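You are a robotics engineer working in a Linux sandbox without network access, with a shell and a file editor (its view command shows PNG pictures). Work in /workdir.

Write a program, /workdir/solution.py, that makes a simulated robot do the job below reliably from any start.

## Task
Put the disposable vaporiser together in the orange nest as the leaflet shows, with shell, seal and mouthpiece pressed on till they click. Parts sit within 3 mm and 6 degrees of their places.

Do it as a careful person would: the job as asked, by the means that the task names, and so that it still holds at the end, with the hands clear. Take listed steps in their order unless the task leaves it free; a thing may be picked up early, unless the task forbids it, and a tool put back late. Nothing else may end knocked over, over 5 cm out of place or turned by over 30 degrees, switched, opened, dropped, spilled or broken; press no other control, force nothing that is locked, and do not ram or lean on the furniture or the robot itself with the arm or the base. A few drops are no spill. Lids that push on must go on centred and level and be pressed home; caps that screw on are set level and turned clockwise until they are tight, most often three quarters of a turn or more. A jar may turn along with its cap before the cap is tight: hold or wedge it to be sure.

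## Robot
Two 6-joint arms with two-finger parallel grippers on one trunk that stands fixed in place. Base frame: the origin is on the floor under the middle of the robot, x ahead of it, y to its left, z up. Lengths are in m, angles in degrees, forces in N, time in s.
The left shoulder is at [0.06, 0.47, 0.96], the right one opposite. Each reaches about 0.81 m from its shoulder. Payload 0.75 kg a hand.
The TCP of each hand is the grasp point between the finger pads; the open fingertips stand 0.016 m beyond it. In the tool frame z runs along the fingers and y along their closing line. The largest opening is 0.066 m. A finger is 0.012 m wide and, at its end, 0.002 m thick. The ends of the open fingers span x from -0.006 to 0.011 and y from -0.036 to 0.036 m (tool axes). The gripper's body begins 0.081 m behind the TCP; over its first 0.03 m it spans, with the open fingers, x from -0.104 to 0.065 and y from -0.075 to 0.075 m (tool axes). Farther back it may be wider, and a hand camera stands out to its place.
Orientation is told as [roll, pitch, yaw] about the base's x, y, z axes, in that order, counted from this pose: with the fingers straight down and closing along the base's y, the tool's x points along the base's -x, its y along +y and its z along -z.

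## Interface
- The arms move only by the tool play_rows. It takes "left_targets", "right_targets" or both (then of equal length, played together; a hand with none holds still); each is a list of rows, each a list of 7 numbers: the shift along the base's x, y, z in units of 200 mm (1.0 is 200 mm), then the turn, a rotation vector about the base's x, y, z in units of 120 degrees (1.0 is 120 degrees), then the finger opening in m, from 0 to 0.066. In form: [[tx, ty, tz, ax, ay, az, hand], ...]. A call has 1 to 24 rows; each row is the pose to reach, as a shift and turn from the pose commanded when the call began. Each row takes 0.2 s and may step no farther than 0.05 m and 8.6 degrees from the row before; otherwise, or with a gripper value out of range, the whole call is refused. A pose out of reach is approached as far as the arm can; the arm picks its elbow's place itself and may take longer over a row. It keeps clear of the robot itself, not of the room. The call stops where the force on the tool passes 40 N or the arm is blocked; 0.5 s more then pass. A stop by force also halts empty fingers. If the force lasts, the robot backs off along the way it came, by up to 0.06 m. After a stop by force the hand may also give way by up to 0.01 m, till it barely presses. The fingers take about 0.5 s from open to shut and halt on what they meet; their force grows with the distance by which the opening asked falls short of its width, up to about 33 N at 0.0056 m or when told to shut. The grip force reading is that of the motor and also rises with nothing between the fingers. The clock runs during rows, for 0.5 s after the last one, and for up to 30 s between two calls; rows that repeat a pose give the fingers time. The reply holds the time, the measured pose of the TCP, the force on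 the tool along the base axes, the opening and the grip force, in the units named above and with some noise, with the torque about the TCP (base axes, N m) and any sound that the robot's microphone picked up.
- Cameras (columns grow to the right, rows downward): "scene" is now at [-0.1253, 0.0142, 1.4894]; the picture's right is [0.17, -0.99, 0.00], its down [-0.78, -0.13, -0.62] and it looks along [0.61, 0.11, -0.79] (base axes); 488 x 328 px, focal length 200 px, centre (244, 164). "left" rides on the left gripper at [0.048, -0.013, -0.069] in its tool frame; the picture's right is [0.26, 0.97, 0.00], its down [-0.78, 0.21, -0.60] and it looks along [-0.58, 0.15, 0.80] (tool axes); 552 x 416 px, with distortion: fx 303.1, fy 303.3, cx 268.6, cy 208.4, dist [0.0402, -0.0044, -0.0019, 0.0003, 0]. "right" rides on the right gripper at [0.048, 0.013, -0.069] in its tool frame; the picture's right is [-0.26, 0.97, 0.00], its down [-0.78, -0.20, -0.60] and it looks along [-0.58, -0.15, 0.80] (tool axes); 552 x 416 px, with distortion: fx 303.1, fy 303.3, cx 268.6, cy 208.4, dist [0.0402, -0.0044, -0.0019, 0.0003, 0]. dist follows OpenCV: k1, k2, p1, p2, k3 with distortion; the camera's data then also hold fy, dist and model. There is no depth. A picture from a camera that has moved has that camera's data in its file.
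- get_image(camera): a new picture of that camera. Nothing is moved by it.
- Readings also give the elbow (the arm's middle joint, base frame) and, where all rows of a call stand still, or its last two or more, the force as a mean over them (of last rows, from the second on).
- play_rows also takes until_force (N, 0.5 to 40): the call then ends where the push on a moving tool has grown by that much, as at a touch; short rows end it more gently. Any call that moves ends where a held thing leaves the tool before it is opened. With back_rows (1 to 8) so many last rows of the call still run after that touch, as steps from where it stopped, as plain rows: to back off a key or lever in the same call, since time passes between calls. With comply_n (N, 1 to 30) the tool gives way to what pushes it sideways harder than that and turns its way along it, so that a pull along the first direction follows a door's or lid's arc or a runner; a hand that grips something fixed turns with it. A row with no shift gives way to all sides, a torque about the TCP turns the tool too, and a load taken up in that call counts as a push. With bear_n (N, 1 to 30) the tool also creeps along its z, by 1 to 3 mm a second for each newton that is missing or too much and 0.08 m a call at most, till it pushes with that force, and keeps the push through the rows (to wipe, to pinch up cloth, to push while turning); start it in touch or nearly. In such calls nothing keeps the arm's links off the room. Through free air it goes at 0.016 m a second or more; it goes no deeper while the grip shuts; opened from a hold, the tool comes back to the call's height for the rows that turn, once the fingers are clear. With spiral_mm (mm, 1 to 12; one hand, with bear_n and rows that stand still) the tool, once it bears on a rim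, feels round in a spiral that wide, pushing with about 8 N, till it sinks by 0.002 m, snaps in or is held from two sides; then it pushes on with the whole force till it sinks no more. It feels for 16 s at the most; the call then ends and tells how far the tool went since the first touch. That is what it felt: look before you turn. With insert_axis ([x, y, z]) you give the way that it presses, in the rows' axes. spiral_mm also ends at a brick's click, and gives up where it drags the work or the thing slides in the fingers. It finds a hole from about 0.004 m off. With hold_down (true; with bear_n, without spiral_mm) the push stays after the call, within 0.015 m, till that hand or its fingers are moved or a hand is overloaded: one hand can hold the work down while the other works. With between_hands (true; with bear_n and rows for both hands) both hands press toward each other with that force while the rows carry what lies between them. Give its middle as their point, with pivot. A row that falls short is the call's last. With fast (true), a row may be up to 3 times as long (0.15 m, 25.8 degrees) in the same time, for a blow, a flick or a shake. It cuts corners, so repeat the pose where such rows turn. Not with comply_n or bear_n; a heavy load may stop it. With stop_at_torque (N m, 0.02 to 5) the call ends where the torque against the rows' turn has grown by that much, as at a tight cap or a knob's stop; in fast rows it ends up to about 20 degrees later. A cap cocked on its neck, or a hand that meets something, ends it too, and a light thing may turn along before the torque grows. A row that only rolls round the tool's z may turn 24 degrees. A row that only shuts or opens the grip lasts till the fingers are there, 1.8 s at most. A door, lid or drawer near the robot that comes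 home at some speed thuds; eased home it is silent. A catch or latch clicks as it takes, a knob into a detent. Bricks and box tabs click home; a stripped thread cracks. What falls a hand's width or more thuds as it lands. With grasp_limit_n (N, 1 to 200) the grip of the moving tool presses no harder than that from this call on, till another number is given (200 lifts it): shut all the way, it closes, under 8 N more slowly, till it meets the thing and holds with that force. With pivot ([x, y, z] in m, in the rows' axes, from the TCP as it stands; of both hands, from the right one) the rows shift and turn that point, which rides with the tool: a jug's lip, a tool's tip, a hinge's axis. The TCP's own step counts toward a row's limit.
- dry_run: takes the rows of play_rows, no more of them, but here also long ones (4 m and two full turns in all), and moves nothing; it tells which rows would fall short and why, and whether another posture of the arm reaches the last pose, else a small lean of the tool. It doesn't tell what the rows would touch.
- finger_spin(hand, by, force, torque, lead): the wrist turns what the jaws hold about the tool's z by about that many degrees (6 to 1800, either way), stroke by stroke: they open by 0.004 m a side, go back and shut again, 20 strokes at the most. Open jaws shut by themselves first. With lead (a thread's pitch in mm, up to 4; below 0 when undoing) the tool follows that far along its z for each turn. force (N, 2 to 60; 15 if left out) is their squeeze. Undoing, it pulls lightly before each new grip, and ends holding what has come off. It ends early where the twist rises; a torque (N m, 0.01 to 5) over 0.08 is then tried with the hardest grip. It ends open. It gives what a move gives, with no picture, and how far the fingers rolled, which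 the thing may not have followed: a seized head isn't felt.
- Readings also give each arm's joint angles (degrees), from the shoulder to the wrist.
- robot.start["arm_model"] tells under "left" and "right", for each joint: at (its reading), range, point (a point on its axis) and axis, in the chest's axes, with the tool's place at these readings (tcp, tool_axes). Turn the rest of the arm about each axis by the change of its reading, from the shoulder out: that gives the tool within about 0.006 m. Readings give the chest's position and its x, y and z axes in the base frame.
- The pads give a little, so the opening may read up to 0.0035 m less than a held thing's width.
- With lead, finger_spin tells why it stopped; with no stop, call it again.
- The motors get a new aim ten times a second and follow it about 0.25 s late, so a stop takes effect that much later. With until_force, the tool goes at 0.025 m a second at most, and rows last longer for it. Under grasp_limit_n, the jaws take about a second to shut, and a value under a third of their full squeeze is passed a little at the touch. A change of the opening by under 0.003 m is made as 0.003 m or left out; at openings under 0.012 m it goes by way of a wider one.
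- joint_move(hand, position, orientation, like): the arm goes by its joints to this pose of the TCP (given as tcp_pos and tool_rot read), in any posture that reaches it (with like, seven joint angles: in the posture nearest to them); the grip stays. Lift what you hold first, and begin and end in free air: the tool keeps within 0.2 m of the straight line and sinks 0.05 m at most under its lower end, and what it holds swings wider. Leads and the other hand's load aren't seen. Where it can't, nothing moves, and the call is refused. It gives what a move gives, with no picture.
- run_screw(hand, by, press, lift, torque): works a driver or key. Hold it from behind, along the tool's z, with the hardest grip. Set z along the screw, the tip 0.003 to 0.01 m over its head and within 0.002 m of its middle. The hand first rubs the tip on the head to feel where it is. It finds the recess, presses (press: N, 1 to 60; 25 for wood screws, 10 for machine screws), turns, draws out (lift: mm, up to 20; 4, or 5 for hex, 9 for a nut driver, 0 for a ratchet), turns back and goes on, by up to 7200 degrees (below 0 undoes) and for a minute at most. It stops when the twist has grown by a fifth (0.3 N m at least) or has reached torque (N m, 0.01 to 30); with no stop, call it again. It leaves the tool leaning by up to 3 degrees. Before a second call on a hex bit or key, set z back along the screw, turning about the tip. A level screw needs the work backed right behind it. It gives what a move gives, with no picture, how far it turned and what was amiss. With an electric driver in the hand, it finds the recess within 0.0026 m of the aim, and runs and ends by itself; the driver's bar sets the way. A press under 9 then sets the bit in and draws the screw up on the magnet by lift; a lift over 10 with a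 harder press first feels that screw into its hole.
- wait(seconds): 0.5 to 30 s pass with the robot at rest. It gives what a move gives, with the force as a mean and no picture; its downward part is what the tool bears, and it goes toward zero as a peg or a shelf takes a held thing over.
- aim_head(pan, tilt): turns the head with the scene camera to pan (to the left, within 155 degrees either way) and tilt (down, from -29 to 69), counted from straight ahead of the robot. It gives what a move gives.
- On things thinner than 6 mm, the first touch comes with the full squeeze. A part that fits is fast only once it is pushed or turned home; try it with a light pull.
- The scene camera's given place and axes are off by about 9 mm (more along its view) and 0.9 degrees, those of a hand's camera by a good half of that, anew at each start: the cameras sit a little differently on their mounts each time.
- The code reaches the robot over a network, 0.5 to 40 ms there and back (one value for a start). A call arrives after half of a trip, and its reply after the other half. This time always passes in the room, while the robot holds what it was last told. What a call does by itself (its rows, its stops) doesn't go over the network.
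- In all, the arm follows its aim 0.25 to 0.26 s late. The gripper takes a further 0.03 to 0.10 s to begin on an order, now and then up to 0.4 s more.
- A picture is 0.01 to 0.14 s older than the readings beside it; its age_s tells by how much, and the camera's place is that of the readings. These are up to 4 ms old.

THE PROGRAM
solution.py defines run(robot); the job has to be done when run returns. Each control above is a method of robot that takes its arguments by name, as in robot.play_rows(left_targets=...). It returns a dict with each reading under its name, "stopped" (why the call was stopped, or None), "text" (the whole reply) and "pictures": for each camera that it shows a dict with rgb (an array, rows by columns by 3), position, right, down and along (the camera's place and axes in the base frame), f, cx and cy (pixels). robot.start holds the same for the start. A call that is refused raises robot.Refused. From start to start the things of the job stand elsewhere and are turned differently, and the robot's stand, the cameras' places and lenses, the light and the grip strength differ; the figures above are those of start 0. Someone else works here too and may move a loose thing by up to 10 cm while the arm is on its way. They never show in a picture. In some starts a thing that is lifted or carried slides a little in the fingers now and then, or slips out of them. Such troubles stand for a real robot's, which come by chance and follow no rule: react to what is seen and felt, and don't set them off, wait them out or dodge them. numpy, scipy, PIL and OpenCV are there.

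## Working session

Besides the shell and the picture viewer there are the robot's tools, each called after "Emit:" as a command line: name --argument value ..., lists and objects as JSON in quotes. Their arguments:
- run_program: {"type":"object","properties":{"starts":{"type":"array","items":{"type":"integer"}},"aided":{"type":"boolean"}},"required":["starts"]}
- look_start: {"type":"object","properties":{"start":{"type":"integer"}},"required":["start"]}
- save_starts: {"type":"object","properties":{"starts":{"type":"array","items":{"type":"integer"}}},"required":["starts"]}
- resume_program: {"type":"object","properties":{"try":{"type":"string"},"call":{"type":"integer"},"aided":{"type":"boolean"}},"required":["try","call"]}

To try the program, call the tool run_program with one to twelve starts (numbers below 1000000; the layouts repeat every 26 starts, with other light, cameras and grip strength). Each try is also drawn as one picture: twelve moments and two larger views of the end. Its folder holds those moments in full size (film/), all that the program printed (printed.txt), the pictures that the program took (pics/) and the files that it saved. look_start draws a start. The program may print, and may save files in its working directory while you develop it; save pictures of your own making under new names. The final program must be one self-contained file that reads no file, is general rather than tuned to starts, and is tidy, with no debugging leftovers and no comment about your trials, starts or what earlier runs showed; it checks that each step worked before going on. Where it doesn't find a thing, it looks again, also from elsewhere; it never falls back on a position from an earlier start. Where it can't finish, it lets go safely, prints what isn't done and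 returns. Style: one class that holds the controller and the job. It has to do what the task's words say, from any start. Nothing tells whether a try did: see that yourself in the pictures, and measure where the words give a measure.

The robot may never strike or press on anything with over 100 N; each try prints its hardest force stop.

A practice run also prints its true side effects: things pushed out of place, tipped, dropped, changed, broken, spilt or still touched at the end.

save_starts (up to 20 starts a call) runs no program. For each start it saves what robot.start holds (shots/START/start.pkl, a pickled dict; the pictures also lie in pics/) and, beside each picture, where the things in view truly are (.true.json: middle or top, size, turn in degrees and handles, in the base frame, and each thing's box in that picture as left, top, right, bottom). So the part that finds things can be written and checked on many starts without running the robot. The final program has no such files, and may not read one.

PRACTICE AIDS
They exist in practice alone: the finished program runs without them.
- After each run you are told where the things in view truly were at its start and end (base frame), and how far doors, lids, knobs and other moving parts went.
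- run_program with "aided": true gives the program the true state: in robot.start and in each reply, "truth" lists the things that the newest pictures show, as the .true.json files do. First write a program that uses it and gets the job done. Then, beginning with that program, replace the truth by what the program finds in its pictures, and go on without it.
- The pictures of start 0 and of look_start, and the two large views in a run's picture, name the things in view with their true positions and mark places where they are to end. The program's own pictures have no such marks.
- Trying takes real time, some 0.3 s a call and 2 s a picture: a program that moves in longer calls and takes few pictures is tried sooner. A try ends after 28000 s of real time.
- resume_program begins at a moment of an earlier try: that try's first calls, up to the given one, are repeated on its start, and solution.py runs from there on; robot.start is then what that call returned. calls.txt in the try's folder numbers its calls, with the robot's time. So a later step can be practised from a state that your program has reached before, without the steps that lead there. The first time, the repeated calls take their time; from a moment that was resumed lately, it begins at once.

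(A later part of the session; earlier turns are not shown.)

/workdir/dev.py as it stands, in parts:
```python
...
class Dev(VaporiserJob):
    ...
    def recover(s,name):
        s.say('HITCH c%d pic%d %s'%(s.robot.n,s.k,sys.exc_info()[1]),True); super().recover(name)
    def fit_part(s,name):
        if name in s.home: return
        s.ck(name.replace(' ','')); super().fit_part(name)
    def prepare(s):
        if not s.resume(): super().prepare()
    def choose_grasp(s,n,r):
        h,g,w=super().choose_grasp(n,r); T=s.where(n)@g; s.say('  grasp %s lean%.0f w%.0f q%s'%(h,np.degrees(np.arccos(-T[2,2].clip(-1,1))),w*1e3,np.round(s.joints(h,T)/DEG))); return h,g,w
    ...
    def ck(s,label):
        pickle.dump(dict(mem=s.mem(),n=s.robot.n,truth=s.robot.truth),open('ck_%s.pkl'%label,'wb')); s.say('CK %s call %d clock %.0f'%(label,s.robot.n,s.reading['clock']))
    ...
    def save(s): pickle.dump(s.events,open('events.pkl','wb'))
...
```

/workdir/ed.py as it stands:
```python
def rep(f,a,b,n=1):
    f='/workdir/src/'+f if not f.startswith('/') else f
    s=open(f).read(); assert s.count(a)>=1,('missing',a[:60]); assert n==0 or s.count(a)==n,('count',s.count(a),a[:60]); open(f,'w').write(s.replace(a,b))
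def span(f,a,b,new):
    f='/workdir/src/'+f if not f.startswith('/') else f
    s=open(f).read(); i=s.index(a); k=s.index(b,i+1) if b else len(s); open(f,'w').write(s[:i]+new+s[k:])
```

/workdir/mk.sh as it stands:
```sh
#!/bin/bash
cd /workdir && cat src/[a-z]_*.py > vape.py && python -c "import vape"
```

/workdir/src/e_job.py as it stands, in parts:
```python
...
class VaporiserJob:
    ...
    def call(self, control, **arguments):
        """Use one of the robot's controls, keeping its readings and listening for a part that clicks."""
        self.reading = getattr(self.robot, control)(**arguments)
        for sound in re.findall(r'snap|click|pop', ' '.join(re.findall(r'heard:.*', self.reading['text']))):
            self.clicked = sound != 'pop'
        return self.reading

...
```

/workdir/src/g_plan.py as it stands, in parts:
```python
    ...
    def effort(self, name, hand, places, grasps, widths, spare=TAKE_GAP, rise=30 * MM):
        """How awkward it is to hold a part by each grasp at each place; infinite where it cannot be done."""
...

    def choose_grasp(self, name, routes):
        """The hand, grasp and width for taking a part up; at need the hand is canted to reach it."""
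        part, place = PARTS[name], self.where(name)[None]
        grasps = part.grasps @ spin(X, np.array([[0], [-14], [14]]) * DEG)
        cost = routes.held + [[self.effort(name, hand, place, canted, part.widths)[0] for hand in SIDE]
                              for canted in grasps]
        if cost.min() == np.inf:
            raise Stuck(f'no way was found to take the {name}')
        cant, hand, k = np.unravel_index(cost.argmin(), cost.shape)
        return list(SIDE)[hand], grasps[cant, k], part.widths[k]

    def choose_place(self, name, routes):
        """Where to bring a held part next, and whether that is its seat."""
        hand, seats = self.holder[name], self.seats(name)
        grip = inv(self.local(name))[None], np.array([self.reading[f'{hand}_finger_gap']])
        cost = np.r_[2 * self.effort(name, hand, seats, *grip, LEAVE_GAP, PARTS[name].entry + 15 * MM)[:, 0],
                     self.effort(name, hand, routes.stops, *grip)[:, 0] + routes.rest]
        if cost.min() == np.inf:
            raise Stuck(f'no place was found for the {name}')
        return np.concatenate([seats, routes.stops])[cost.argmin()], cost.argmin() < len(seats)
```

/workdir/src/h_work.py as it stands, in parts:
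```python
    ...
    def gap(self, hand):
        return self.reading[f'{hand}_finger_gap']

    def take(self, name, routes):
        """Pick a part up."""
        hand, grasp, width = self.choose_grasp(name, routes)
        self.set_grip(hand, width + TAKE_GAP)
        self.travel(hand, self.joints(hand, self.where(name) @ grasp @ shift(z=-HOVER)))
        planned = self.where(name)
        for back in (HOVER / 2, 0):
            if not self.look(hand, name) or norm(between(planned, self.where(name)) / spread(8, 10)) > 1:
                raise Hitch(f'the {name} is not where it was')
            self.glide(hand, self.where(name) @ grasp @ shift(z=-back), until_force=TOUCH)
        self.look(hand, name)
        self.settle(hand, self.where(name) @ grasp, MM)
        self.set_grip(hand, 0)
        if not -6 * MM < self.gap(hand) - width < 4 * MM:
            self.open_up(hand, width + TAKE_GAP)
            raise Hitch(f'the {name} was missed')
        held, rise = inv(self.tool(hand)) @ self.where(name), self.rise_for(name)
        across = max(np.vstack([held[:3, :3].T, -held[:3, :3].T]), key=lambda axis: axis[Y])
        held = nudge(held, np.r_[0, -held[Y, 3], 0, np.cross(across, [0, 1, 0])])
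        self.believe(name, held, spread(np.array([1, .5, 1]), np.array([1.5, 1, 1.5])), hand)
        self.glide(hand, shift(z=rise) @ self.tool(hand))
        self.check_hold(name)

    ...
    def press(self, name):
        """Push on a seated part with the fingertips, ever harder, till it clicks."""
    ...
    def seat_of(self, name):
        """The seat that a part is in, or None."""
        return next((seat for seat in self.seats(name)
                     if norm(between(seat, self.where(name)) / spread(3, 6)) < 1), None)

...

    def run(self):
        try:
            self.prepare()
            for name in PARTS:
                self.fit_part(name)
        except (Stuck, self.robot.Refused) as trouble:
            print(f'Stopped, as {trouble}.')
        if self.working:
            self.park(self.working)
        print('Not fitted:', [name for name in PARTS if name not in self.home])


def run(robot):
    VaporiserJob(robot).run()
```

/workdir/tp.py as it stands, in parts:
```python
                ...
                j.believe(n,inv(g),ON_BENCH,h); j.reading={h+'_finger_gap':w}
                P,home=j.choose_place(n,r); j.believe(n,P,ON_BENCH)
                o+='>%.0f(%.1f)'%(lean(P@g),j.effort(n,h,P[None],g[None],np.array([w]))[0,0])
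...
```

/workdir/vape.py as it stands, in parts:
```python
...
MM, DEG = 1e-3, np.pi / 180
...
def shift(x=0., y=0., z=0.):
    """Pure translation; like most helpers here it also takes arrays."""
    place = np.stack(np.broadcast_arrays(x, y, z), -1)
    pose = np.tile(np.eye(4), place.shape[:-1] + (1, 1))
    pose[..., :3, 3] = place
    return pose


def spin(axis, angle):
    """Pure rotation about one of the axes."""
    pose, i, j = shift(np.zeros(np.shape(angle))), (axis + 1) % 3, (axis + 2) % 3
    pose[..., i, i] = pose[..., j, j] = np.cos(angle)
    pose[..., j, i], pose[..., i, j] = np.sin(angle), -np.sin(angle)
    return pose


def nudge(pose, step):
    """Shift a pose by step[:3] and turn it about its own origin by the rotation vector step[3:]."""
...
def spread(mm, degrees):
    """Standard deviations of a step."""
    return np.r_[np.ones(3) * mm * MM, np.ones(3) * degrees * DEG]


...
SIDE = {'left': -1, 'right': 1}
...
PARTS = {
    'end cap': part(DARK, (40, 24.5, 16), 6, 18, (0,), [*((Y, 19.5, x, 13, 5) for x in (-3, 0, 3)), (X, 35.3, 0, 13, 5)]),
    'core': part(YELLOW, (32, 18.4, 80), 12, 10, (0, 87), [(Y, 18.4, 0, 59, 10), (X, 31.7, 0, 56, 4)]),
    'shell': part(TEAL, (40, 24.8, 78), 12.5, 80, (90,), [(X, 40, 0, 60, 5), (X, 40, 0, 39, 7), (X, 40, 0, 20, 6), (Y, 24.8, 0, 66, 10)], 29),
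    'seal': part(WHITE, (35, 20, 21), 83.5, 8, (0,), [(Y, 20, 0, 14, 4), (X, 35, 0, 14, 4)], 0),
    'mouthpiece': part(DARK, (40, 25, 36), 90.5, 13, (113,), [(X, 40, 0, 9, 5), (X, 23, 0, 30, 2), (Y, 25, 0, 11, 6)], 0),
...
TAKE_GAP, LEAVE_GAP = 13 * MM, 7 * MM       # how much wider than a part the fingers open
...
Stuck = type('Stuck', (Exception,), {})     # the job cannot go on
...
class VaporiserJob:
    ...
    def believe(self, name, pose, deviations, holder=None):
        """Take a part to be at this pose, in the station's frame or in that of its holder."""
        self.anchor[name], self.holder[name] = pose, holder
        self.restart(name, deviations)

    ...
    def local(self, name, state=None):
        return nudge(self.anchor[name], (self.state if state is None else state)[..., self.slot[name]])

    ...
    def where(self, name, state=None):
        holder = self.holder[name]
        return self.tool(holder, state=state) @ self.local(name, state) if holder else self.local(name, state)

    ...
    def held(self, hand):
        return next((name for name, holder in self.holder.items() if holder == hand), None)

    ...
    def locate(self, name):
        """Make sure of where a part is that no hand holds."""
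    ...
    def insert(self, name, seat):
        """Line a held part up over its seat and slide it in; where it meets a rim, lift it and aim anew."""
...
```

```bash
cd /workdir; export OMP_NUM_THREADS=1 OPENBLAS_NUM_THREADS=1; python - <<'E'
from ed import *
span('g_plan.py','    def choose_grasp',None,'''    def choose_grasp(self, name, routes):
        """The hand, grasp and width for taking a part up; at need the hand is canted or twisted to get at it."""
        part, place, options = PARTS[name], self.where(name)[None], []
        for (side, hand), cant, twist in product(enumerate(SIDE), (0, -14, 14), (0, -18, 18)):
            grasps = (part.grasps @ shift(z=15 * MM) @ spin(X, cant * DEG) @ spin(Z, twist * DEG)
                      @ shift(z=-(18 if cant else 15) * MM))
            cost = self.effort(name, hand, place, grasps, part.widths)[0] + routes.held[side]
            k = cost.argmin()
            options.append((cost[k] + 4 * bool(cant) + 3.5 * bool(twist), hand, grasps[k], part.widths[k]))
        cost, *choice = min(options, key=lambda option: option[0])
        if cost == np.inf:
            raise Stuck(f'no way was found to take the {name}')
        return choice

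    def choose_place(self, name, routes, aside):
        """Where to bring a held part next, and whether that is its seat."""
        hand, seats = self.holder[name], self.seats(name)
        grip = inv(self.local(name))[None], np.array([self.gap(hand)])
        cost = np.r_[2 * self.effort(name, hand, seats, *grip, LEAVE_GAP, PARTS[name].entry + 15 * MM)[:, 0]
                     + 100 * aside, self.effort(name, hand, routes.stops, *grip)[:, 0] + routes.rest]
        if cost.min() == np.inf:
            raise Stuck(f'no place was found for the {name}')
        return np.concatenate([seats, routes.stops])[cost.argmin()], cost.argmin() < len(seats) and not aside
''')
rep('h_work.py','''        held = nudge(held, np.r_[0, -held[Y, 3], 0, np.cross(across, [0, 1, 0])])
        self.believe(name, held, spread(np.array([1, .5, 1]), np.array([1.5, 1, 1.5])), hand)
''','''        squaring = np.r_[0, -held[Y, 3], 0, np.cross(across, [0, .7, 0])]
        deviations = spread(np.array([1, .5, 1]), np.array([1.5, 1, 1.5])) + .5 * np.abs(squaring)
        self.believe(name, nudge(held, squaring), deviations, hand)
''')
span('h_work.py','    def fit_part(','    def run(self)','''    def crowds_nest(self, name):
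        return norm(self.where(name)[:2, 3]) < 60 * MM

    def move_part(self, name, aside=False):
        """Get a part home, or just aside from the nest, checking after each move what has become of it."""
        self.clicked, hitches = False, []
        for _ in range(14):
            try:
                if not self.holder[name]:
                    self.locate(name)
                    if aside and not self.crowds_nest(name):
                        return None
                    seat = self.seat_of(name)
                    if seat is not None:
                        if PARTS[name].clicks and not self.clicked:
                            self.press(name)
                        self.believe(name, seat, spread(.5, .4))
                        return self.home.append(name)
                routes = self.routes(name)
                if not self.holder[name]:
                    self.take(name, routes)
                place, home = self.choose_place(name, routes, aside)
                (self.insert if home else self.put_down)(name, place)
            except Hitch as hitch:
                hitches.append(str(hitch))
                self.recover(name)
        raise Stuck(f'the {name} could not be fitted: ' + '; '.join(dict.fromkeys(hitches)))

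''')
rep('h_work.py','''            for name in PARTS:
                self.fit_part(name)
''','''            for name in filter(self.crowds_nest, PARTS):
                self.move_part(name, aside=True)
            for name in PARTS:
                self.move_part(name)
''')
rep('/workdir/dev.py','''    def fit_part(s,name):
        if name in s.home: return
        s.ck(name.replace(' ','')); super().fit_part(name)''','''    def move_part(s,name,aside=False):
        if name in s.home: return
        s.ck(name.replace(' ','')+'_aside'*aside); super().move_part(name,aside)''')
rep('/workdir/tp.py','j.choose_place(n,r)','j.choose_place(n,r,False)')
E
./mk.sh
```

```text
(no output)
```

Emit:
run_program --starts '[9,21,3,25]' --aided true

```text
start 9: the program crashed; ended at 12 s after 6 calls; force stops 0; side effects: none; picture: runs/019_start9/film.png
truly, at the start (base frame, m): end cap middle [0.362, 0.008, 0.768], turned -152.0 degrees; filled core middle [0.42, 0.21, 0.806], turned -90.0 degrees; teal shell middle [0.391, -0.162, 0.772], turned 63.0 degrees; top seal middle [0.35, 0.108, 0.771], turned 146.0 degrees; mouthpiece middle [0.369, -0.069, 0.771], turned -136.0 degrees; emergency stop middle [0.533, -0.225, 0.843], slid to -0.0 (shut 0.0, open 0.009); counter zero key middle [0.54, -0.148, 0.825], slid to -0.0 (shut 0.0, open 0.005); belt stop key middle [0.54, -0.085, 0.825], slid to -0.0 (shut 0.0, open 0.005); belt start key middle [0.54, -0.022, 0.825], slid to -0.0 (shut 0.0, open 0.005); reject bin middle [0.61, 0.15, 0.802], turned -90.0 degrees; belt speed dial middle [0.648, -0.098, 0.825], turned to 70.0 degrees (shut 0.0, open 140.0); bench lamp switch middle [0.648, -0.174, 0.825], turned to 90.0 degrees (shut 0.0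, open 90.0); main switch of the belt middle [0.648, -0.022, 0.825], turned to 90.0 degrees (shut 0.0, open 90.0); top right parts cabinet drawer middle [0.725, 0.324, 0.929], slid to 0.0 (shut 0.0, open 0.125); call lamp switch middle [0.648, -0.25, 0.825], turned to 0.0 degrees (shut 0.0, open 90.0); middle right parts cabinet drawer middle [0.725, 0.324, 0.858], slid to 0.0 (shut 0.0, open 0.125)
truly, at the end (base frame, m): end cap middle [0.362, 0.008, 0.768], turned -152.0 degrees; filled core middle [0.42, 0.21, 0.806], turned -90.0 degrees; teal shell middle [0.391, -0.162, 0.772], turned 63.0 degrees; top seal middle [0.35, 0.108, 0.771], turned 146.0 degrees; mouthpiece middle [0.369, -0.069, 0.771], turned -136.0 degrees; test key middle [0.519, -0.397, 0.81], slid to -0.0 (shut 0.0, open 0.005); tester power switch middle [0.573, -0.397, 0.81], turned to 90.0 degrees (shut 0.0, open 90.0); emergency stop middle [0.533, -0.225, 0.843], slid to -0.0 (shut 0.0, open 0.009); top third parts cabinet drawer middle [0.725, 0.421, 0.929], slid to 0.0 (shut 0.0, open 0.125); call lamp switch middle [0.648, -0.25, 0.825], turned to 0.0 degrees (shut 0.0, open 90.0)
truly, parts that move: emergency stop slides from 0 (shut) to 9 (open) mm: -0 at the start, -0 to -0 on the way, -0 at the end; counter zero key slides from 0 (shut) to 5 (open) mm: -0 at the start, -0 to -0 on the way, -0 at the end; belt stop key slides from 0 (shut) to 5 (open) mm: -0 at the start, -0 to -0 on the way, -0 at the end; belt start key slides from 0 (shut) to 5 (open) mm: -0 at the start, -0 to -0 on the way, -0 at the end; belt speed dial turns from 0 (shut) to 140 (open) degrees: 70 at the start, 70 to 70 on the way, 70 at the end; bench lamp switch turns from 0 (shut) to 90 (open) degrees: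 90 at the start, 90 to 90 on the way, 90 at the end; main switch of the belt turns from 0 (shut) to 90 (open) degrees: 90 at the start, 90 to 90 on the way, 90 at the end; top right parts cabinet drawer slides from 0 (shut) to 125 (open) mm: 0 at the start, 0 to 0 on the way, 0 at the end
Traceback (most recent call last):
  File "solution.py", line 5, in run
    j=Dev(robot); j.run(); j.save()
                  ~~~~~^^
  File "/workdir/vape.py", line 1175, in run
    self.prepare()
    ~~~~~~~~~~~~^^
  File "/workdir/dev.py", line 74, in prepare
    if not s.resume(): super().prepare()
                       ~~~~~~~~~~~~~~~^^
  File "/workdir/vape.py", line 934, in prepare
    self.measure(hand, picture, 'fingers')
    ~~~~~~~~~~~~^^^^^^^^^^^^^^^^^^^^^^^^^^
  File "/workdir/dev.py", line 53, in measure
    s.fits=[]; ok=super().measure(hand,picture,name,slack); F=[f for f in s.fits if f.points]; s.fits=[]
                  ~~~~~~~~~~~~~~~^^^^^^^^^^^^^^^^^^^^^^^^^
  File "/workdir/vape.py", line 670, in measure
    found = self.match(hand, picture, name)
  File "/workdir/dev.py", line 49, in match
    f=super().match(hand,picture,name); s.fits=getattr(s,'fits',[])+[f]
  File "/workdir/vape.py", line 655, in match
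    return fit(picture, self.scene(hand), name, covariance, self.camera(hand))
                        ~~~~~~~~~~^^^^^^
  File "/workdir/vape.py", line 649, in scene
    meshes = {**MESHES, 'fingers': finger_mesh(self.reading[f'{hand}_finger_gap'])}
                                               ~~~~~~~~~~~~^^^^^^^^^^^^^^^^^^^^^^
KeyError: 'left_finger_gap'

start 21: the program crashed; ended at 12 s after 6 calls; force stops 0; side effects: none; picture: runs/019_start21/film.png
truly, at the start (base frame, m): end cap middle [0.531, 0.045, 0.768], turned 18.0 degrees; filled core middle [0.52, 0.26, 0.806], turned -90.0 degrees; teal shell middle [0.572, 0.265, 0.772], turned 24.0 degrees; top seal middle [0.438, -0.103, 0.771], turned 15.0 degrees; mouthpiece middle [0.432, -0.041, 0.771], turned -80.0 degrees; emergency stop middle [0.633, -0.175, 0.843], slid to -0.0 (shut 0.0, open 0.009); counter zero key middle [0.64, -0.098, 0.825], slid to -0.0 (shut 0.0, open 0.005); belt stop key middle [0.64, -0.035, 0.825], slid to -0.0 (shut 0.0, open 0.005); belt start key middle [0.64, 0.028, 0.825], slid to -0.0 (shut 0.0, open 0.005); test key middle [0.619, -0.347, 0.81], slid to -0.0 (shut 0.0, open 0.005); bench lamp switch middle [0.748, -0.124, 0.825], turned to 90.0 degrees (shut 0.0, open 90.0); belt speed dial middle [0.748, -0.048, 0.825], turned to 70.0 degrees (shut 0.0, open 140.0); tester power switch middle [0.673, -0.347, 0.81], turned to 90.0 degrees (shut 0.0, open 90.0); call lamp switch middle [0.748, -0.2, 0.825], turned to 0.0 degrees (shut 0.0, open 90.0)
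truly, at the end (base frame, m): end cap middle [0.531, 0.045, 0.768], turned 18.0 degrees; filled core middle [0.52, 0.26, 0.806], turned -90.0 degrees; teal shell middle [0.572, 0.265, 0.772], turned 24.0 degrees; top seal middle [0.438, -0.103, 0.771], turned 15.0 degrees; mouthpiece middle [0.432, -0.041, 0.771], turned -80.0 degrees; test key middle [0.619, -0.347, 0.81], slid to -0.0 (shut 0.0, open 0.005); tester power switch middle [0.673, -0.347, 0.81], turned to 90.0 degrees (shut 0.0, open 90.0)
truly, parts that move: emergency stop slides from 0 (shut) to 9 (open) mm: -0 at the start, -0 to -0 on the way, -0 at the end; counter zero key slides from 0 (shut) to 5 (open) mm: -0 at the start, -0 to -0 on the way, -0 at the end; belt stop key slides from 0 (shut) to 5 (open) mm: -0 at the start, -0 to -0 on the way, -0 at the end; belt start key slides from 0 (shut) to 5 (open) mm: -0 at the start, -0 to -0 on the way, -0 at the end; test key slides from 0 (shut) to 5 (open) mm: -0 at the start, -0 to -0 on the way, -0 at the end; bench lamp switch turns from 0 (shut) to 90 (open) degrees: 90 at the start, 90 to 90 on the way, 90 at the end; belt speed dial turns from 0 (shut) to 140 (open) degrees: 70 at the start, 70 to 70 on the way, 70 at the end; tester power switch turns from 0 (shut) to 90 (open) degrees: 90 at the start, 90 to 90 on the way, 90 at the end
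Traceback (most recent call last):
  File "solution.py", line 5, in run
    j=Dev(robot); j.run(); j.save()
                  ~~~~~^^
  File "/workdir/vape.py", line 1175, in run
    self.prepare()
    ~~~~~~~~~~~~^^
  File "/workdir/dev.py", line 74, in prepare
    if not s.resume(): super().prepare()
                       ~~~~~~~~~~~~~~~^^
  File "/workdir/vape.py", line 934, in prepare
    self.measure(hand, picture, 'fingers')
    ~~~~~~~~~~~~^^^^^^^^^^^^^^^^^^^^^^^^^^
  File "/workdir/dev.py", line 53, in measure
    s.fits=[]; ok=super().measure(hand,picture,name,slack); F=[f for f in s.fits if f.points]; s.fits=[]
                  ~~~~~~~~~~~~~~~^^^^^^^^^^^^^^^^^^^^^^^^^
  File "/workdir/vape.py", line 670, in measure
    found = self.match(hand, picture, name)
  File "/workdir/dev.py", line 49, in match
    f=super().match(hand,picture,name); s.fits=getattr(s,'fits',[])+[f]
  File "/workdir/vape.py", line 655, in match
    return fit(picture, self.scene(hand), name, covariance, self.camera(hand))
                        ~~~~~~~~~~^^^^^^
  File "/workdir/vape.py", line 649, in scene
    meshes = {**MESHES, 'fingers': finger_mesh(self.reading[f'{hand}_finger_gap'])}
                                               ~~~~~~~~~~~~^^^^^^^^^^^^^^^^^^^^^^
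KeyError: 'left_finger_gap'

start 3: the program crashed; ended at 12 s after 6 calls; force stops 0; side effects: none; picture: runs/019_start3/film.png
truly, at the start (base frame, m): end cap middle [0.299, 0.034, 0.768], turned 73.0 degrees; filled core middle [0.42, 0.21, 0.806], turned -90.0 degrees; teal shell middle [0.439, -0.101, 0.772], turned 48.0 degrees; top seal middle [0.324, 0.141, 0.771], turned -108.0 degrees; mouthpiece middle [0.346, -0.131, 0.771], turned -15.0 degrees; belt stop key middle [0.54, -0.085, 0.825], slid to -0.0 (shut 0.0, open 0.005); counter zero key middle [0.54, -0.148, 0.825], slid to -0.0 (shut 0.0, open 0.005); belt start key middle [0.54, -0.022, 0.825], slid to -0.0 (shut 0.0, open 0.005); emergency stop middle [0.533, -0.225, 0.843], slid to -0.0 (shut 0.0, open 0.009); reject bin middle [0.61, 0.15, 0.802], turned -90.0 degrees; top right parts cabinet drawer middle [0.725, 0.324, 0.929], slid to 0.0 (shut 0.0, open 0.125); belt speed dial middle [0.648, -0.098, 0.825], turned to 70.0 degrees (shut 0.0, open 140.0); main switch of the belt middle [0.648, -0.022, 0.825], turned to 90.0 degrees (shut 0.0, open 90.0); bench lamp switch middle [0.648, -0.174, 0.825], turned to 90.0 degrees (shut 0.0, open 90.0); middle right parts cabinet drawer middle [0.725, 0.324, 0.858], slid to 0.0 (shut 0.0, open 0.125); top third parts cabinet drawer middle [0.725, 0.421, 0.929], slid to 0.0 (shut 0.0, open 0.125)
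truly, at the end (base frame, m): end cap middle [0.299, 0.034, 0.768], turned 73.0 degrees; filled core middle [0.42, 0.21, 0.806], turned -90.0 degrees; teal shell middle [0.439, -0.101, 0.772], turned 48.0 degrees; top seal middle [0.324, 0.141, 0.771], turned -108.0 degrees; mouthpiece middle [0.346, -0.131, 0.771], turned -15.0 degrees; test key middle [0.519, -0.397, 0.81], slid to -0.0 (shut 0.0, open 0.005); tester power switch middle [0.573, -0.397, 0.81], turned to 90.0 degrees (shut 0.0, open 90.0); emergency stop middle [0.533, -0.225, 0.843], slid to -0.0 (shut 0.0, open 0.009); call lamp switch middle [0.648, -0.25, 0.825], turned to 0.0 degrees (shut 0.0, open 90.0); top third parts cabinet drawer middle [0.725, 0.421, 0.929], slid to 0.0 (shut 0.0, open 0.125)
truly, parts that move: belt stop key slides from 0 (shut) to 5 (open) mm: -0 at the start, -0 to -0 on the way, -0 at the end; counter zero key slides from 0 (shut) to 5 (open) mm: -0 at the start, -0 to -0 on the way, -0 at the end; belt start key slides from 0 (shut) to 5 (open) mm: -0 at the start, -0 to -0 on the way, -0 at the end; emergency stop slides from 0 (shut) to 9 (open) mm: -0 at the start, -0 to -0 on the way, -0 at the end; top right parts cabinet drawer slides from 0 (shut) to 125 (open) mm: 0 at the start, 0 to 0 on the way, 0 at the end; belt speed dial turns from 0 (shut) to 140 (open) degrees: 70 at the start, 70 to 70 on the way, 70 at the end; main switch of the belt turns from 0 (shut) to 90 (open) degrees: 90 at the start, 90 to 90 on the way, 90 at the end; bench lamp switch turns from 0 (shut) to 90 (open) degrees: 90 at the start, 90 to 90 on the way, 90 at the end
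Traceback (most recent call last):
  File "solution.py", line 5, in run
    j=Dev(robot); j.run(); j.save()
                  ~~~~~^^
  File "/workdir/vape.py", line 1175, in run
    self.prepare()
    ~~~~~~~~~~~~^^
  File "/workdir/dev.py", line 74, in prepare
    if not s.resume(): super().prepare()
                       ~~~~~~~~~~~~~~~^^
  File "/workdir/vape.py", line 934, in prepare
    self.measure(hand, picture, 'fingers')
    ~~~~~~~~~~~~^^^^^^^^^^^^^^^^^^^^^^^^^^
  File "/workdir/dev.py", line 53, in measure
    s.fits=[]; ok=super().measure(hand,picture,name,slack); F=[f for f in s.fits if f.points]; s.fits=[]
                  ~~~~~~~~~~~~~~~^^^^^^^^^^^^^^^^^^^^^^^^^
  File "/workdir/vape.py", line 670, in measure
    found = self.match(hand, picture, name)
  File "/workdir/dev.py", line 49, in match
    f=super().match(hand,picture,name); s.fits=getattr(s,'fits',[])+[f]
  File "/workdir/vape.py", line 655, in match
    return fit(picture, self.scene(hand), name, covariance, self.camera(hand))
                        ~~~~~~~~~~^^^^^^
  File "/workdir/vape.py", line 649, in scene
    meshes = {**MESHES, 'fingers': finger_mesh(self.reading[f'{hand}_finger_gap'])}
                                               ~~~~~~~~~~~~^^^^^^^^^^^^^^^^^^^^^^
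KeyError: 'left_finger_gap'

start 25: the program crashed; ended at 12 s after 6 calls; force stops 0; side effects: none; picture: runs/019_start25/film.png
truly, at the start (base frame, m): end cap middle [0.395, 0.059, 0.768], turned -20.0 degrees; filled core middle [0.47, 0.06, 0.806], turned -90.0 degrees; teal shell middle [0.418, -0.167, 0.772], turned -9.0 degrees; top seal middle [0.41, -0.001, 0.771], turned 100.0 degrees; mouthpiece middle [0.525, -0.232, 0.772], turned 107.0 degrees; emergency stop middle [0.583, -0.375, 0.843], slid to -0.0 (shut 0.0, open 0.009); counter zero key middle [0.59, -0.298, 0.825], slid to -0.0 (shut 0.0, open 0.005); belt stop key middle [0.59, -0.235, 0.825], slid to -0.0 (shut 0.0, open 0.005); bench lamp switch middle [0.698, -0.324, 0.825], turned to 90.0 degrees (shut 0.0, open 90.0); belt speed dial middle [0.698, -0.248, 0.825], turned to 70.0 degrees (shut 0.0, open 140.0); call lamp switch middle [0.698, -0.4, 0.825], turned to 0.0 degrees (shut 0.0, open 90.0); main switch of the belt middle [0.698, -0.172, 0.825], turned to 90.0 degrees (shut 0.0, open 90.0); tester power switch middle [0.623, -0.547, 0.81], turned to 90.0 degrees (shut 0.0, open 90.0)
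truly, at the end (base frame, m): end cap middle [0.395, 0.059, 0.768], turned -20.0 degrees; filled core middle [0.47, 0.06, 0.806], turned -90.0 degrees; teal shell middle [0.418, -0.167, 0.772], turned -9.0 degrees; top seal middle [0.41, -0.001, 0.771], turned 100.0 degrees; mouthpiece middle [0.525, -0.232, 0.772], turned 107.0 degrees; emergency stop middle [0.583, -0.375, 0.843], slid to -0.0 (shut 0.0, open 0.009); test key middle [0.569, -0.547, 0.81], slid to -0.0 (shut 0.0, open 0.005); counter zero key middle [0.59, -0.298, 0.825], slid to -0.0 (shut 0.0, open 0.005); tester power switch middle [0.623, -0.547, 0.81], turned to 90.0 degrees (shut 0.0, open 90.0)
truly, parts that move: emergency stop slides from 0 (shut) to 9 (open) mm: -0 at the start, -0 to -0 on the way, -0 at the end; counter zero key slides from 0 (shut) to 5 (open) mm: -0 at the start, -0 to -0 on the way, -0 at the end; belt stop key slides from 0 (shut) to 5 (open) mm: -0 at the start, -0 to -0 on the way, -0 at the end; bench lamp switch turns from 0 (shut) to 90 (open) degrees: 90 at the start, 90 to 90 on the way, 90 at the end; belt speed dial turns from 0 (shut) to 140 (open) degrees: 70 at the start, 70 to 70 on the way, 70 at the end; call lamp switch turns from 0 (shut) to 90 (open) degrees: 0 at the start, 0 to 0 on the way, 0 at the end; main switch of the belt turns from 0 (shut) to 90 (open) degrees: 90 at the start, 90 to 90 on the way, 90 at the end; tester power switch turns from 0 (shut) to 90 (open) degrees: 90 at the start, 90 to 90 on the way, 90 at the end
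Traceback (most recent call last):
  File "solution.py", line 5, in run
    j=Dev(robot); j.run(); j.save()
                  ~~~~~^^
  File "/workdir/vape.py", line 1175, in run
    self.prepare()
    ~~~~~~~~~~~~^^
  File "/workdir/dev.py", line 74, in prepare
    if not s.resume(): super().prepare()
                       ~~~~~~~~~~~~~~~^^
  File "/workdir/vape.py", line 934, in prepare
    self.measure(hand, picture, 'fingers')
    ~~~~~~~~~~~~^^^^^^^^^^^^^^^^^^^^^^^^^^
  File "/workdir/dev.py", line 53, in measure
    s.fits=[]; ok=super().measure(hand,picture,name,slack); F=[f for f in s.fits if f.points]; s.fits=[]
                  ~~~~~~~~~~~~~~~^^^^^^^^^^^^^^^^^^^^^^^^^
  File "/workdir/vape.py", line 670, in measure
    found = self.match(hand, picture, name)
  File "/workdir/dev.py", line 49, in match
    f=super().match(hand,picture,name); s.fits=getattr(s,'fits',[])+[f]
  File "/workdir/vape.py", line 655, in match
    return fit(picture, self.scene(hand), name, covariance, self.camera(hand))
                        ~~~~~~~~~~^^^^^^
  File "/workdir/vape.py", line 649, in scene
    meshes = {**MESHES, 'fingers': finger_mesh(self.reading[f'{hand}_finger_gap'])}
                                               ~~~~~~~~~~~~^^^^^^^^^^^^^^^^^^^^^^
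KeyError: 'left_finger_gap'
```

```bash
cd /workdir; python - <<'E'
from ed import *
rep('e_job.py',"self.reading = getattr(self.robot, control)(**arguments)","self.reading = {**self.reading, **getattr(self.robot, control)(**arguments)}")
E
./mk.sh
cat > solution.py <<'E'
import sys
sys.path.insert(0,'/workdir')
from dev import *
def run(robot):
    j=Dev(robot)
    try: j.run()
    except Exception:
        import traceback; print(traceback.format_exc()[-500:])
    j.save()
E
```

```text
(no output)
```

Emit:
run_program --starts '[9]' --aided true

```text
start 9: the program ran to its end; ended at 904 s after 455 calls; force stops 0; side effects: w end cap is still touched; picture: runs/020_start9/film.png
truly, at the start (base frame, m): end cap middle [0.362, 0.008, 0.768], turned -152.0 degrees; filled core middle [0.42, 0.21, 0.806], turned -90.0 degrees; teal shell middle [0.391, -0.162, 0.772], turned 63.0 degrees; top seal middle [0.35, 0.108, 0.771], turned 146.0 degrees; mouthpiece middle [0.369, -0.069, 0.771], turned -136.0 degrees; emergency stop middle [0.533, -0.225, 0.843], slid to -0.0 (shut 0.0, open 0.009); counter zero key middle [0.54, -0.148, 0.825], slid to -0.0 (shut 0.0, open 0.005); belt stop key middle [0.54, -0.085, 0.825], slid to -0.0 (shut 0.0, open 0.005); belt start key middle [0.54, -0.022, 0.825], slid to -0.0 (shut 0.0, open 0.005); reject bin middle [0.61, 0.15, 0.802], turned -90.0 degrees; belt speed dial middle [0.648, -0.098, 0.825], turned to 70.0 degrees (shut 0.0, open 140.0); bench lamp switch middle [0.648, -0.174, 0.825], turned to 90.0 degrees (shut 0.0, open 90.0); main switch of the belt middle [0.648, -0.022, 0.825], turned to 90.0 degrees (shut 0.0, open 90.0); top right parts cabinet drawer middle [0.725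, 0.324, 0.929], slid to 0.0 (shut 0.0, open 0.125); call lamp switch middle [0.648, -0.25, 0.825], turned to 0.0 degrees (shut 0.0, open 90.0); middle right parts cabinet drawer middle [0.725, 0.324, 0.858], slid to 0.0 (shut 0.0, open 0.125)
truly, at the end (base frame, m): end cap middle [0.298, 0.416, 1.031], turned 179.0 degrees; filled core middle [0.42, 0.21, 0.806], turned -90.0 degrees; teal shell middle [0.391, -0.162, 0.772], turned 63.0 degrees; top seal middle [0.35, 0.108, 0.771], turned 146.0 degrees; mouthpiece middle [0.369, -0.069, 0.771], turned -136.0 degrees; test key middle [0.519, -0.397, 0.81], slid to -0.0 (shut 0.0, open 0.005); tester power switch middle [0.573, -0.397, 0.81], turned to 90.0 degrees (shut 0.0, open 90.0); emergency stop middle [0.533, -0.225, 0.843], slid to -0.0 (shut 0.0, open 0.009); top third parts cabinet drawer middle [0.725, 0.421, 0.929], slid to 0.0 (shut 0.0, open 0.125); call lamp switch middle [0.648, -0.25, 0.825], turned to 0.0 degrees (shut 0.0, open 90.0)
truly, parts that move: emergency stop slides from 0 (shut) to 9 (open) mm: -0 at the start, -0 to -0 on the way, -0 at the end; counter zero key slides from 0 (shut) to 5 (open) mm: -0 at the start, -0 to -0 on the way, -0 at the end; belt stop key slides from 0 (shut) to 5 (open) mm: -0 at the start, -0 to -0 on the way, -0 at the end; belt start key slides from 0 (shut) to 5 (open) mm: -0 at the start, -0 to -0 on the way, -0 at the end; belt speed dial turns from 0 (shut) to 140 (open) degrees: 70 at the start, 70 to 70 on the way, 70 at the end; bench lamp switch turns from 0 (shut) to 90 (open) degrees: 90 at the start, 90 to 90 on the way, 90 at the end; main switch of the belt turns from 0 (shut) to 90 (open) degrees: 90 at the start, 90 to 90 on the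 way, 90 at the end; top right parts cabinet drawer slides from 0 (shut) to 125 (open) mm: 0 at the start, 0 to 0 on the way, 0 at the end
  [c119 play_rows] stopped in row 7 (left hand): the force on the tool changed by as much as was asked; the commanded pose now lies on the row's line,
HITCH c141 pic50 the end cap does not go in
HITCH c167 pic63 the end cap does not go in
HITCH c193 pic76 the end cap does not go in
HITCH c219 pic89 the end cap does not go in
HITCH c245 pic102 the end cap does not go in
HITCH c271 pic115 the end cap does not go in
HITCH c297 pic128 the end cap does not go in
HITCH c323 pic141 the end cap does not go in
HITCH c349 pic154 the end cap does not go in
HITCH c375 pic167 the end cap does not go in
HITCH c401 pic180 the end cap does not go in
HITCH c427 pic193 the end cap does not go in
HITCH c453 pic206 the end cap does not go in
Stopped, as the end cap could not be fitted: the end cap does not go in.
Not fitted: ['end cap', 'core', 'shell', 'seal', 'mouthpiece']
```

```bash
cd /workdir; grep -n -A62 "CK endcap" runs/020_start9/log.txt | grep -v "fixture    ok" | cut -c1-260
```

```text
46:CK endcap call 71 clock 173
47-LOCATE end cap c71 t173 pic25 None at [-68.6 -72.4   8. ] tilt2
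48-SEARCH  c71 t173 pic25 
50-  pic26 c75 l end cap    ok  n103 q1.00 m0.61 s0.1 [ 0.   0.   0.   0.2 -0.   0.1] ERR [-0.6 -0.4  0.3] y-1 t3
51-TAKE end cap c75 t186 pic26 None at [-68.6 -72.4   8.3] tilt3
52-  grasp left lean3 w20 q[56. 53. 57.  3. 70. 83.]
54-  pic27 c78 l end cap    ok  n128 q0.91 m0.59 s4.1 [ 0.   0.5 -1.7  0.3 -1.3 -1.2] || n109 q0.89 m0.63 s1.2 [ 0.1  0.5 -1.6  0.5 -2.1 -2. ] ERR [-0.7 -0.5  1.3] y-0 t2
55-    glide c79 miss[ 0.  -1.2  2.7 -0.2  0.  -0.1] F[ 4. -6.  1.]
57-  pic28 c80 l end cap    ok  n119 q0.80 m0.56 s2.2 [-0.1  0.1 -0.3  0.2 -0.5 -0.6] || n110 q0.79 m0.58 s0.5 [-0.1  0.1 -0.2  0.2 -1.  -1. ] ERR [-0.7 -0.5  1.6] y-0 t2
58-    glide c81 miss[-1.2 -0.3  0.1 -0.   0.2 -0.2] F[ 2. -2.  2.]
60-  pic29 c82 l end cap    ok  n129 q0.75 m0.57 s1.6 [-0.1 -0.1 -0.2  0.2 -0.4 -0.3] || n131 q0.76 m0.58 s0.3 [-0.1 -0.1 -0.1  0.3 -0.7 -0.5] ERR [-0.8 -0.6  1.7] y-0 t2
61-    glide c83 miss[-0.9  0.5  0.1  0.2  0.1  0.1] F[ 2. -5. -3.]
62-    glide c85 miss[-0.5 -0.3 -0.1  0.2 -0.1  0. ] F[ 0.  0. -4.]
64-  pic30 c86 l end cap    ok  n74 q0.74 m0.45 s1.9 [-0.4  1.3  0.  -1.1 -1.2  0.4] || n74 q0.76 m0.45 s0.6 [-0.4  1.3  0.  -1.2 -1.2  0.4] ERR [0.3 0.1 1.3] y-1 t0
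65-INSERT end cap c86 t212 pic30 left at [-68.7 -71.9  40.3] tilt1
67-  pic31 c89 l end cap    ok  n68 q0.56 m0.40 s1.6 [ 0.1 -0.  -0.2 -0.3  0.3 -0.4] || n77 q0.57 m0.42 s0.4 [ 0.1  0.  -0.3 -0.3  0.6 -0.8] ERR [0.  0.4 1.1] y-0 t-2
68-    glide c90 miss[ 0.4 -0.2  0.  -0.1 -0.   0.1] F[ 0. -1.  2.]
70-  pic32 c91 l end cap    ok  n80 q0.56 m0.41 s1.0 [ 0.   0.  -0.2  0.1  0.1 -0.1] || n82 q0.57 m0.42 s0.2 [ 0.   0.1 -0.4  0.5  0.3 -0.3] ERR [-0.5 -0.3  1.2] y-1 t-1
71-    glide c92 miss[-0.   0.7 -0.3  0.2  0.2  0.3] F[-3.  4.  1.]
72-    glide c93 miss[ 0.2  0.1 -0.2  0.1  0.1  0.2] F[ 4. -4. -2.]
73-    glide c94 miss[ 0.2  0.   2.2 -0.3  0.1  0.1] F[-1. -0.  9.]
74-LET_GO end cap c94 t229 pic32 left at [ 0.2 -0.  15.2] tilt0
75-    glide c96 miss[0.4 0.8 0.5 0.3 0.  0. ] F[-0. -1. -3.]
76-LOCATE end cap c96 t233 pic32 None at [ 0.2 -0.  15.2] tilt0
78-  pic33 c98 l end cap    ok  n89 q0.76 m0.42 s4.5 [-1.4  1.4 -2.6 -1.7 -4.3 -1.8] || n89 q0.73 m0.43 s2.1 [-1.5  1.8 -4.3 -2.5 -4.6 -1.5] ERR [-2.7 -0.2  2.6] y1 t5
79-TAKE end cap c98 t238 pic33 None at [-2.7 -0.2 16.6] tilt5
80-  grasp left lean5 w20 q[ 45.  50.  62.   5.  69. -45.]
82-  pic34 c101 l end cap    ok  n84 q0.43 m0.28 s3.6 [ 1.  -0.8  0.5  0.9  0.1  0.2] || n69 q0.77 m0.53 s2.0 [ 3.1 -0.2  0.4  3.   3.8  3.1] ERR [0.3 0.5 1.9] y0 t4
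83-    glide c102 miss[-1.6  0.9 -2.2  0.3  0.3 -0.1] F[-2.  4.  2.]
85-  pic35 c103 l end cap    ok  n88 q0.80 m0.47 s1.0 [-0.2  0.   0.  -0.1  0.1  0.3] || n88 q0.78 m0.46 s0.1 [-0.2  0.  -0.1 -0.2  0.1  0.5] ERR [0.2 0.5 1.9] y0 t4
86-    glide c104 miss[ 0.3 -1.8  0.8  0.  -0.  -0.2] F[ 1. -2.  2.]
88-  pic36 c105 l end cap    ok  n110 q0.65 m0.42 s0.6 [-0.   0.   0.1 -0.1 -0.   0.2] || n112 q0.65 m0.42 s0.2 [-0.1  0.   0.3 -0.4 -0.2  0.5] ERR [0.2 0.5 1.8] y0 t3
89-    glide c106 miss[ 0.6 -0.4  0.5 -0.1 -0.1 -0.2] F[ 8. -8. -2.]
90-    glide c107 miss[-0.1 -0.5  0.   0.1  0.2 -0.2] F[-6.  7.  2.]
91-    glide c109 miss[ 0.6 -0.6  0.1  0.  -0.   0.1] F[-0. -0. -4.]
93-  pic37 c110 l end cap    ok  n72 q0.68 m0.47 s1.9 [-0.1 -0.1  0.7 -1.6 -0.7 -0.6] || n73 q0.75 m0.47 s0.4 [-0.1 -0.1  0.7 -2.  -0.8 -0.6] ERR [0.2 0.  1.1] y0 t1
94-INSERT end cap c110 t263 pic37 left at [ 0.2 -1.  45.1] tilt2
96-  pic38 c112 l end cap    ok  n82 q0.63 m0.45 s0.7 [-0.   0.   0.  -0.3 -0.1 -0.1] || n81 q0.68 m0.45 s0.1 [-0.   0.   0.1 -0.5 -0.2 -0.1] ERR [0.3 0.4 0.5] y0 t-2
97-    glide c113 miss[-1.5  0.1  0.   0.   0.2 -0. ] F[-1.  0.  1.]
99-  pic39 c114 l end cap    ok  n80 q0.60 m0.42 s0.4 [ 0.  -0.  -0.1  0.1 -0.  -0. ] || n79 q0.61 m0.42 s0.1 [ 0.  -0.  -0.1  0.3  0.1 -0. ] ERR [-0.5  0.2  1. ] y-0 t-2
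100-    glide c115 miss[ 1.3 -0.5 -0.2  0.  -0.2 -0. ] F[-2.  3.  2.]
101-    glide c116 miss[ 1.   0.1  0.4  0.  -0.1  0.1] F[ 8. -8. -3.]
102-    glide c117 miss[-0.6  0.8 -1.3  0.   0.2 -0.1] F[-6.  6. -1.]
103-    glide c118 miss[-0.8  0.6 -0.9 -0.1  0.2 -0.2] F[-6.  6.  0.]
104-  [c119 play_rows] stopped in row 7 (left hand): the force on the tool changed by as much as was asked; the commanded pose now lies on the row's line, as far along as the tool got
105-    glide c119 miss[-0.1  0.6 13.9 -0.1  0.1 -0.1] F[-2.  2. -1.] TOUCH
106-    glide c120 miss[ 4.5 -5.1 14.5 -1.  -1.1 -0. ] F[ 1. -1. -3.]
108-  pic40 c121 l end cap    ok  n81 q0.81 m0.32 s2.9 [-0.   0.4  0.4 -0.6 -0.1 -0.1] || n79 q0.86 m0.45 s0.8 [ 0.1  0.1  0.7 -5.2 -0.6 -1.1] ERR [-0.1 -0.2 -0.2] y0 t-1
```

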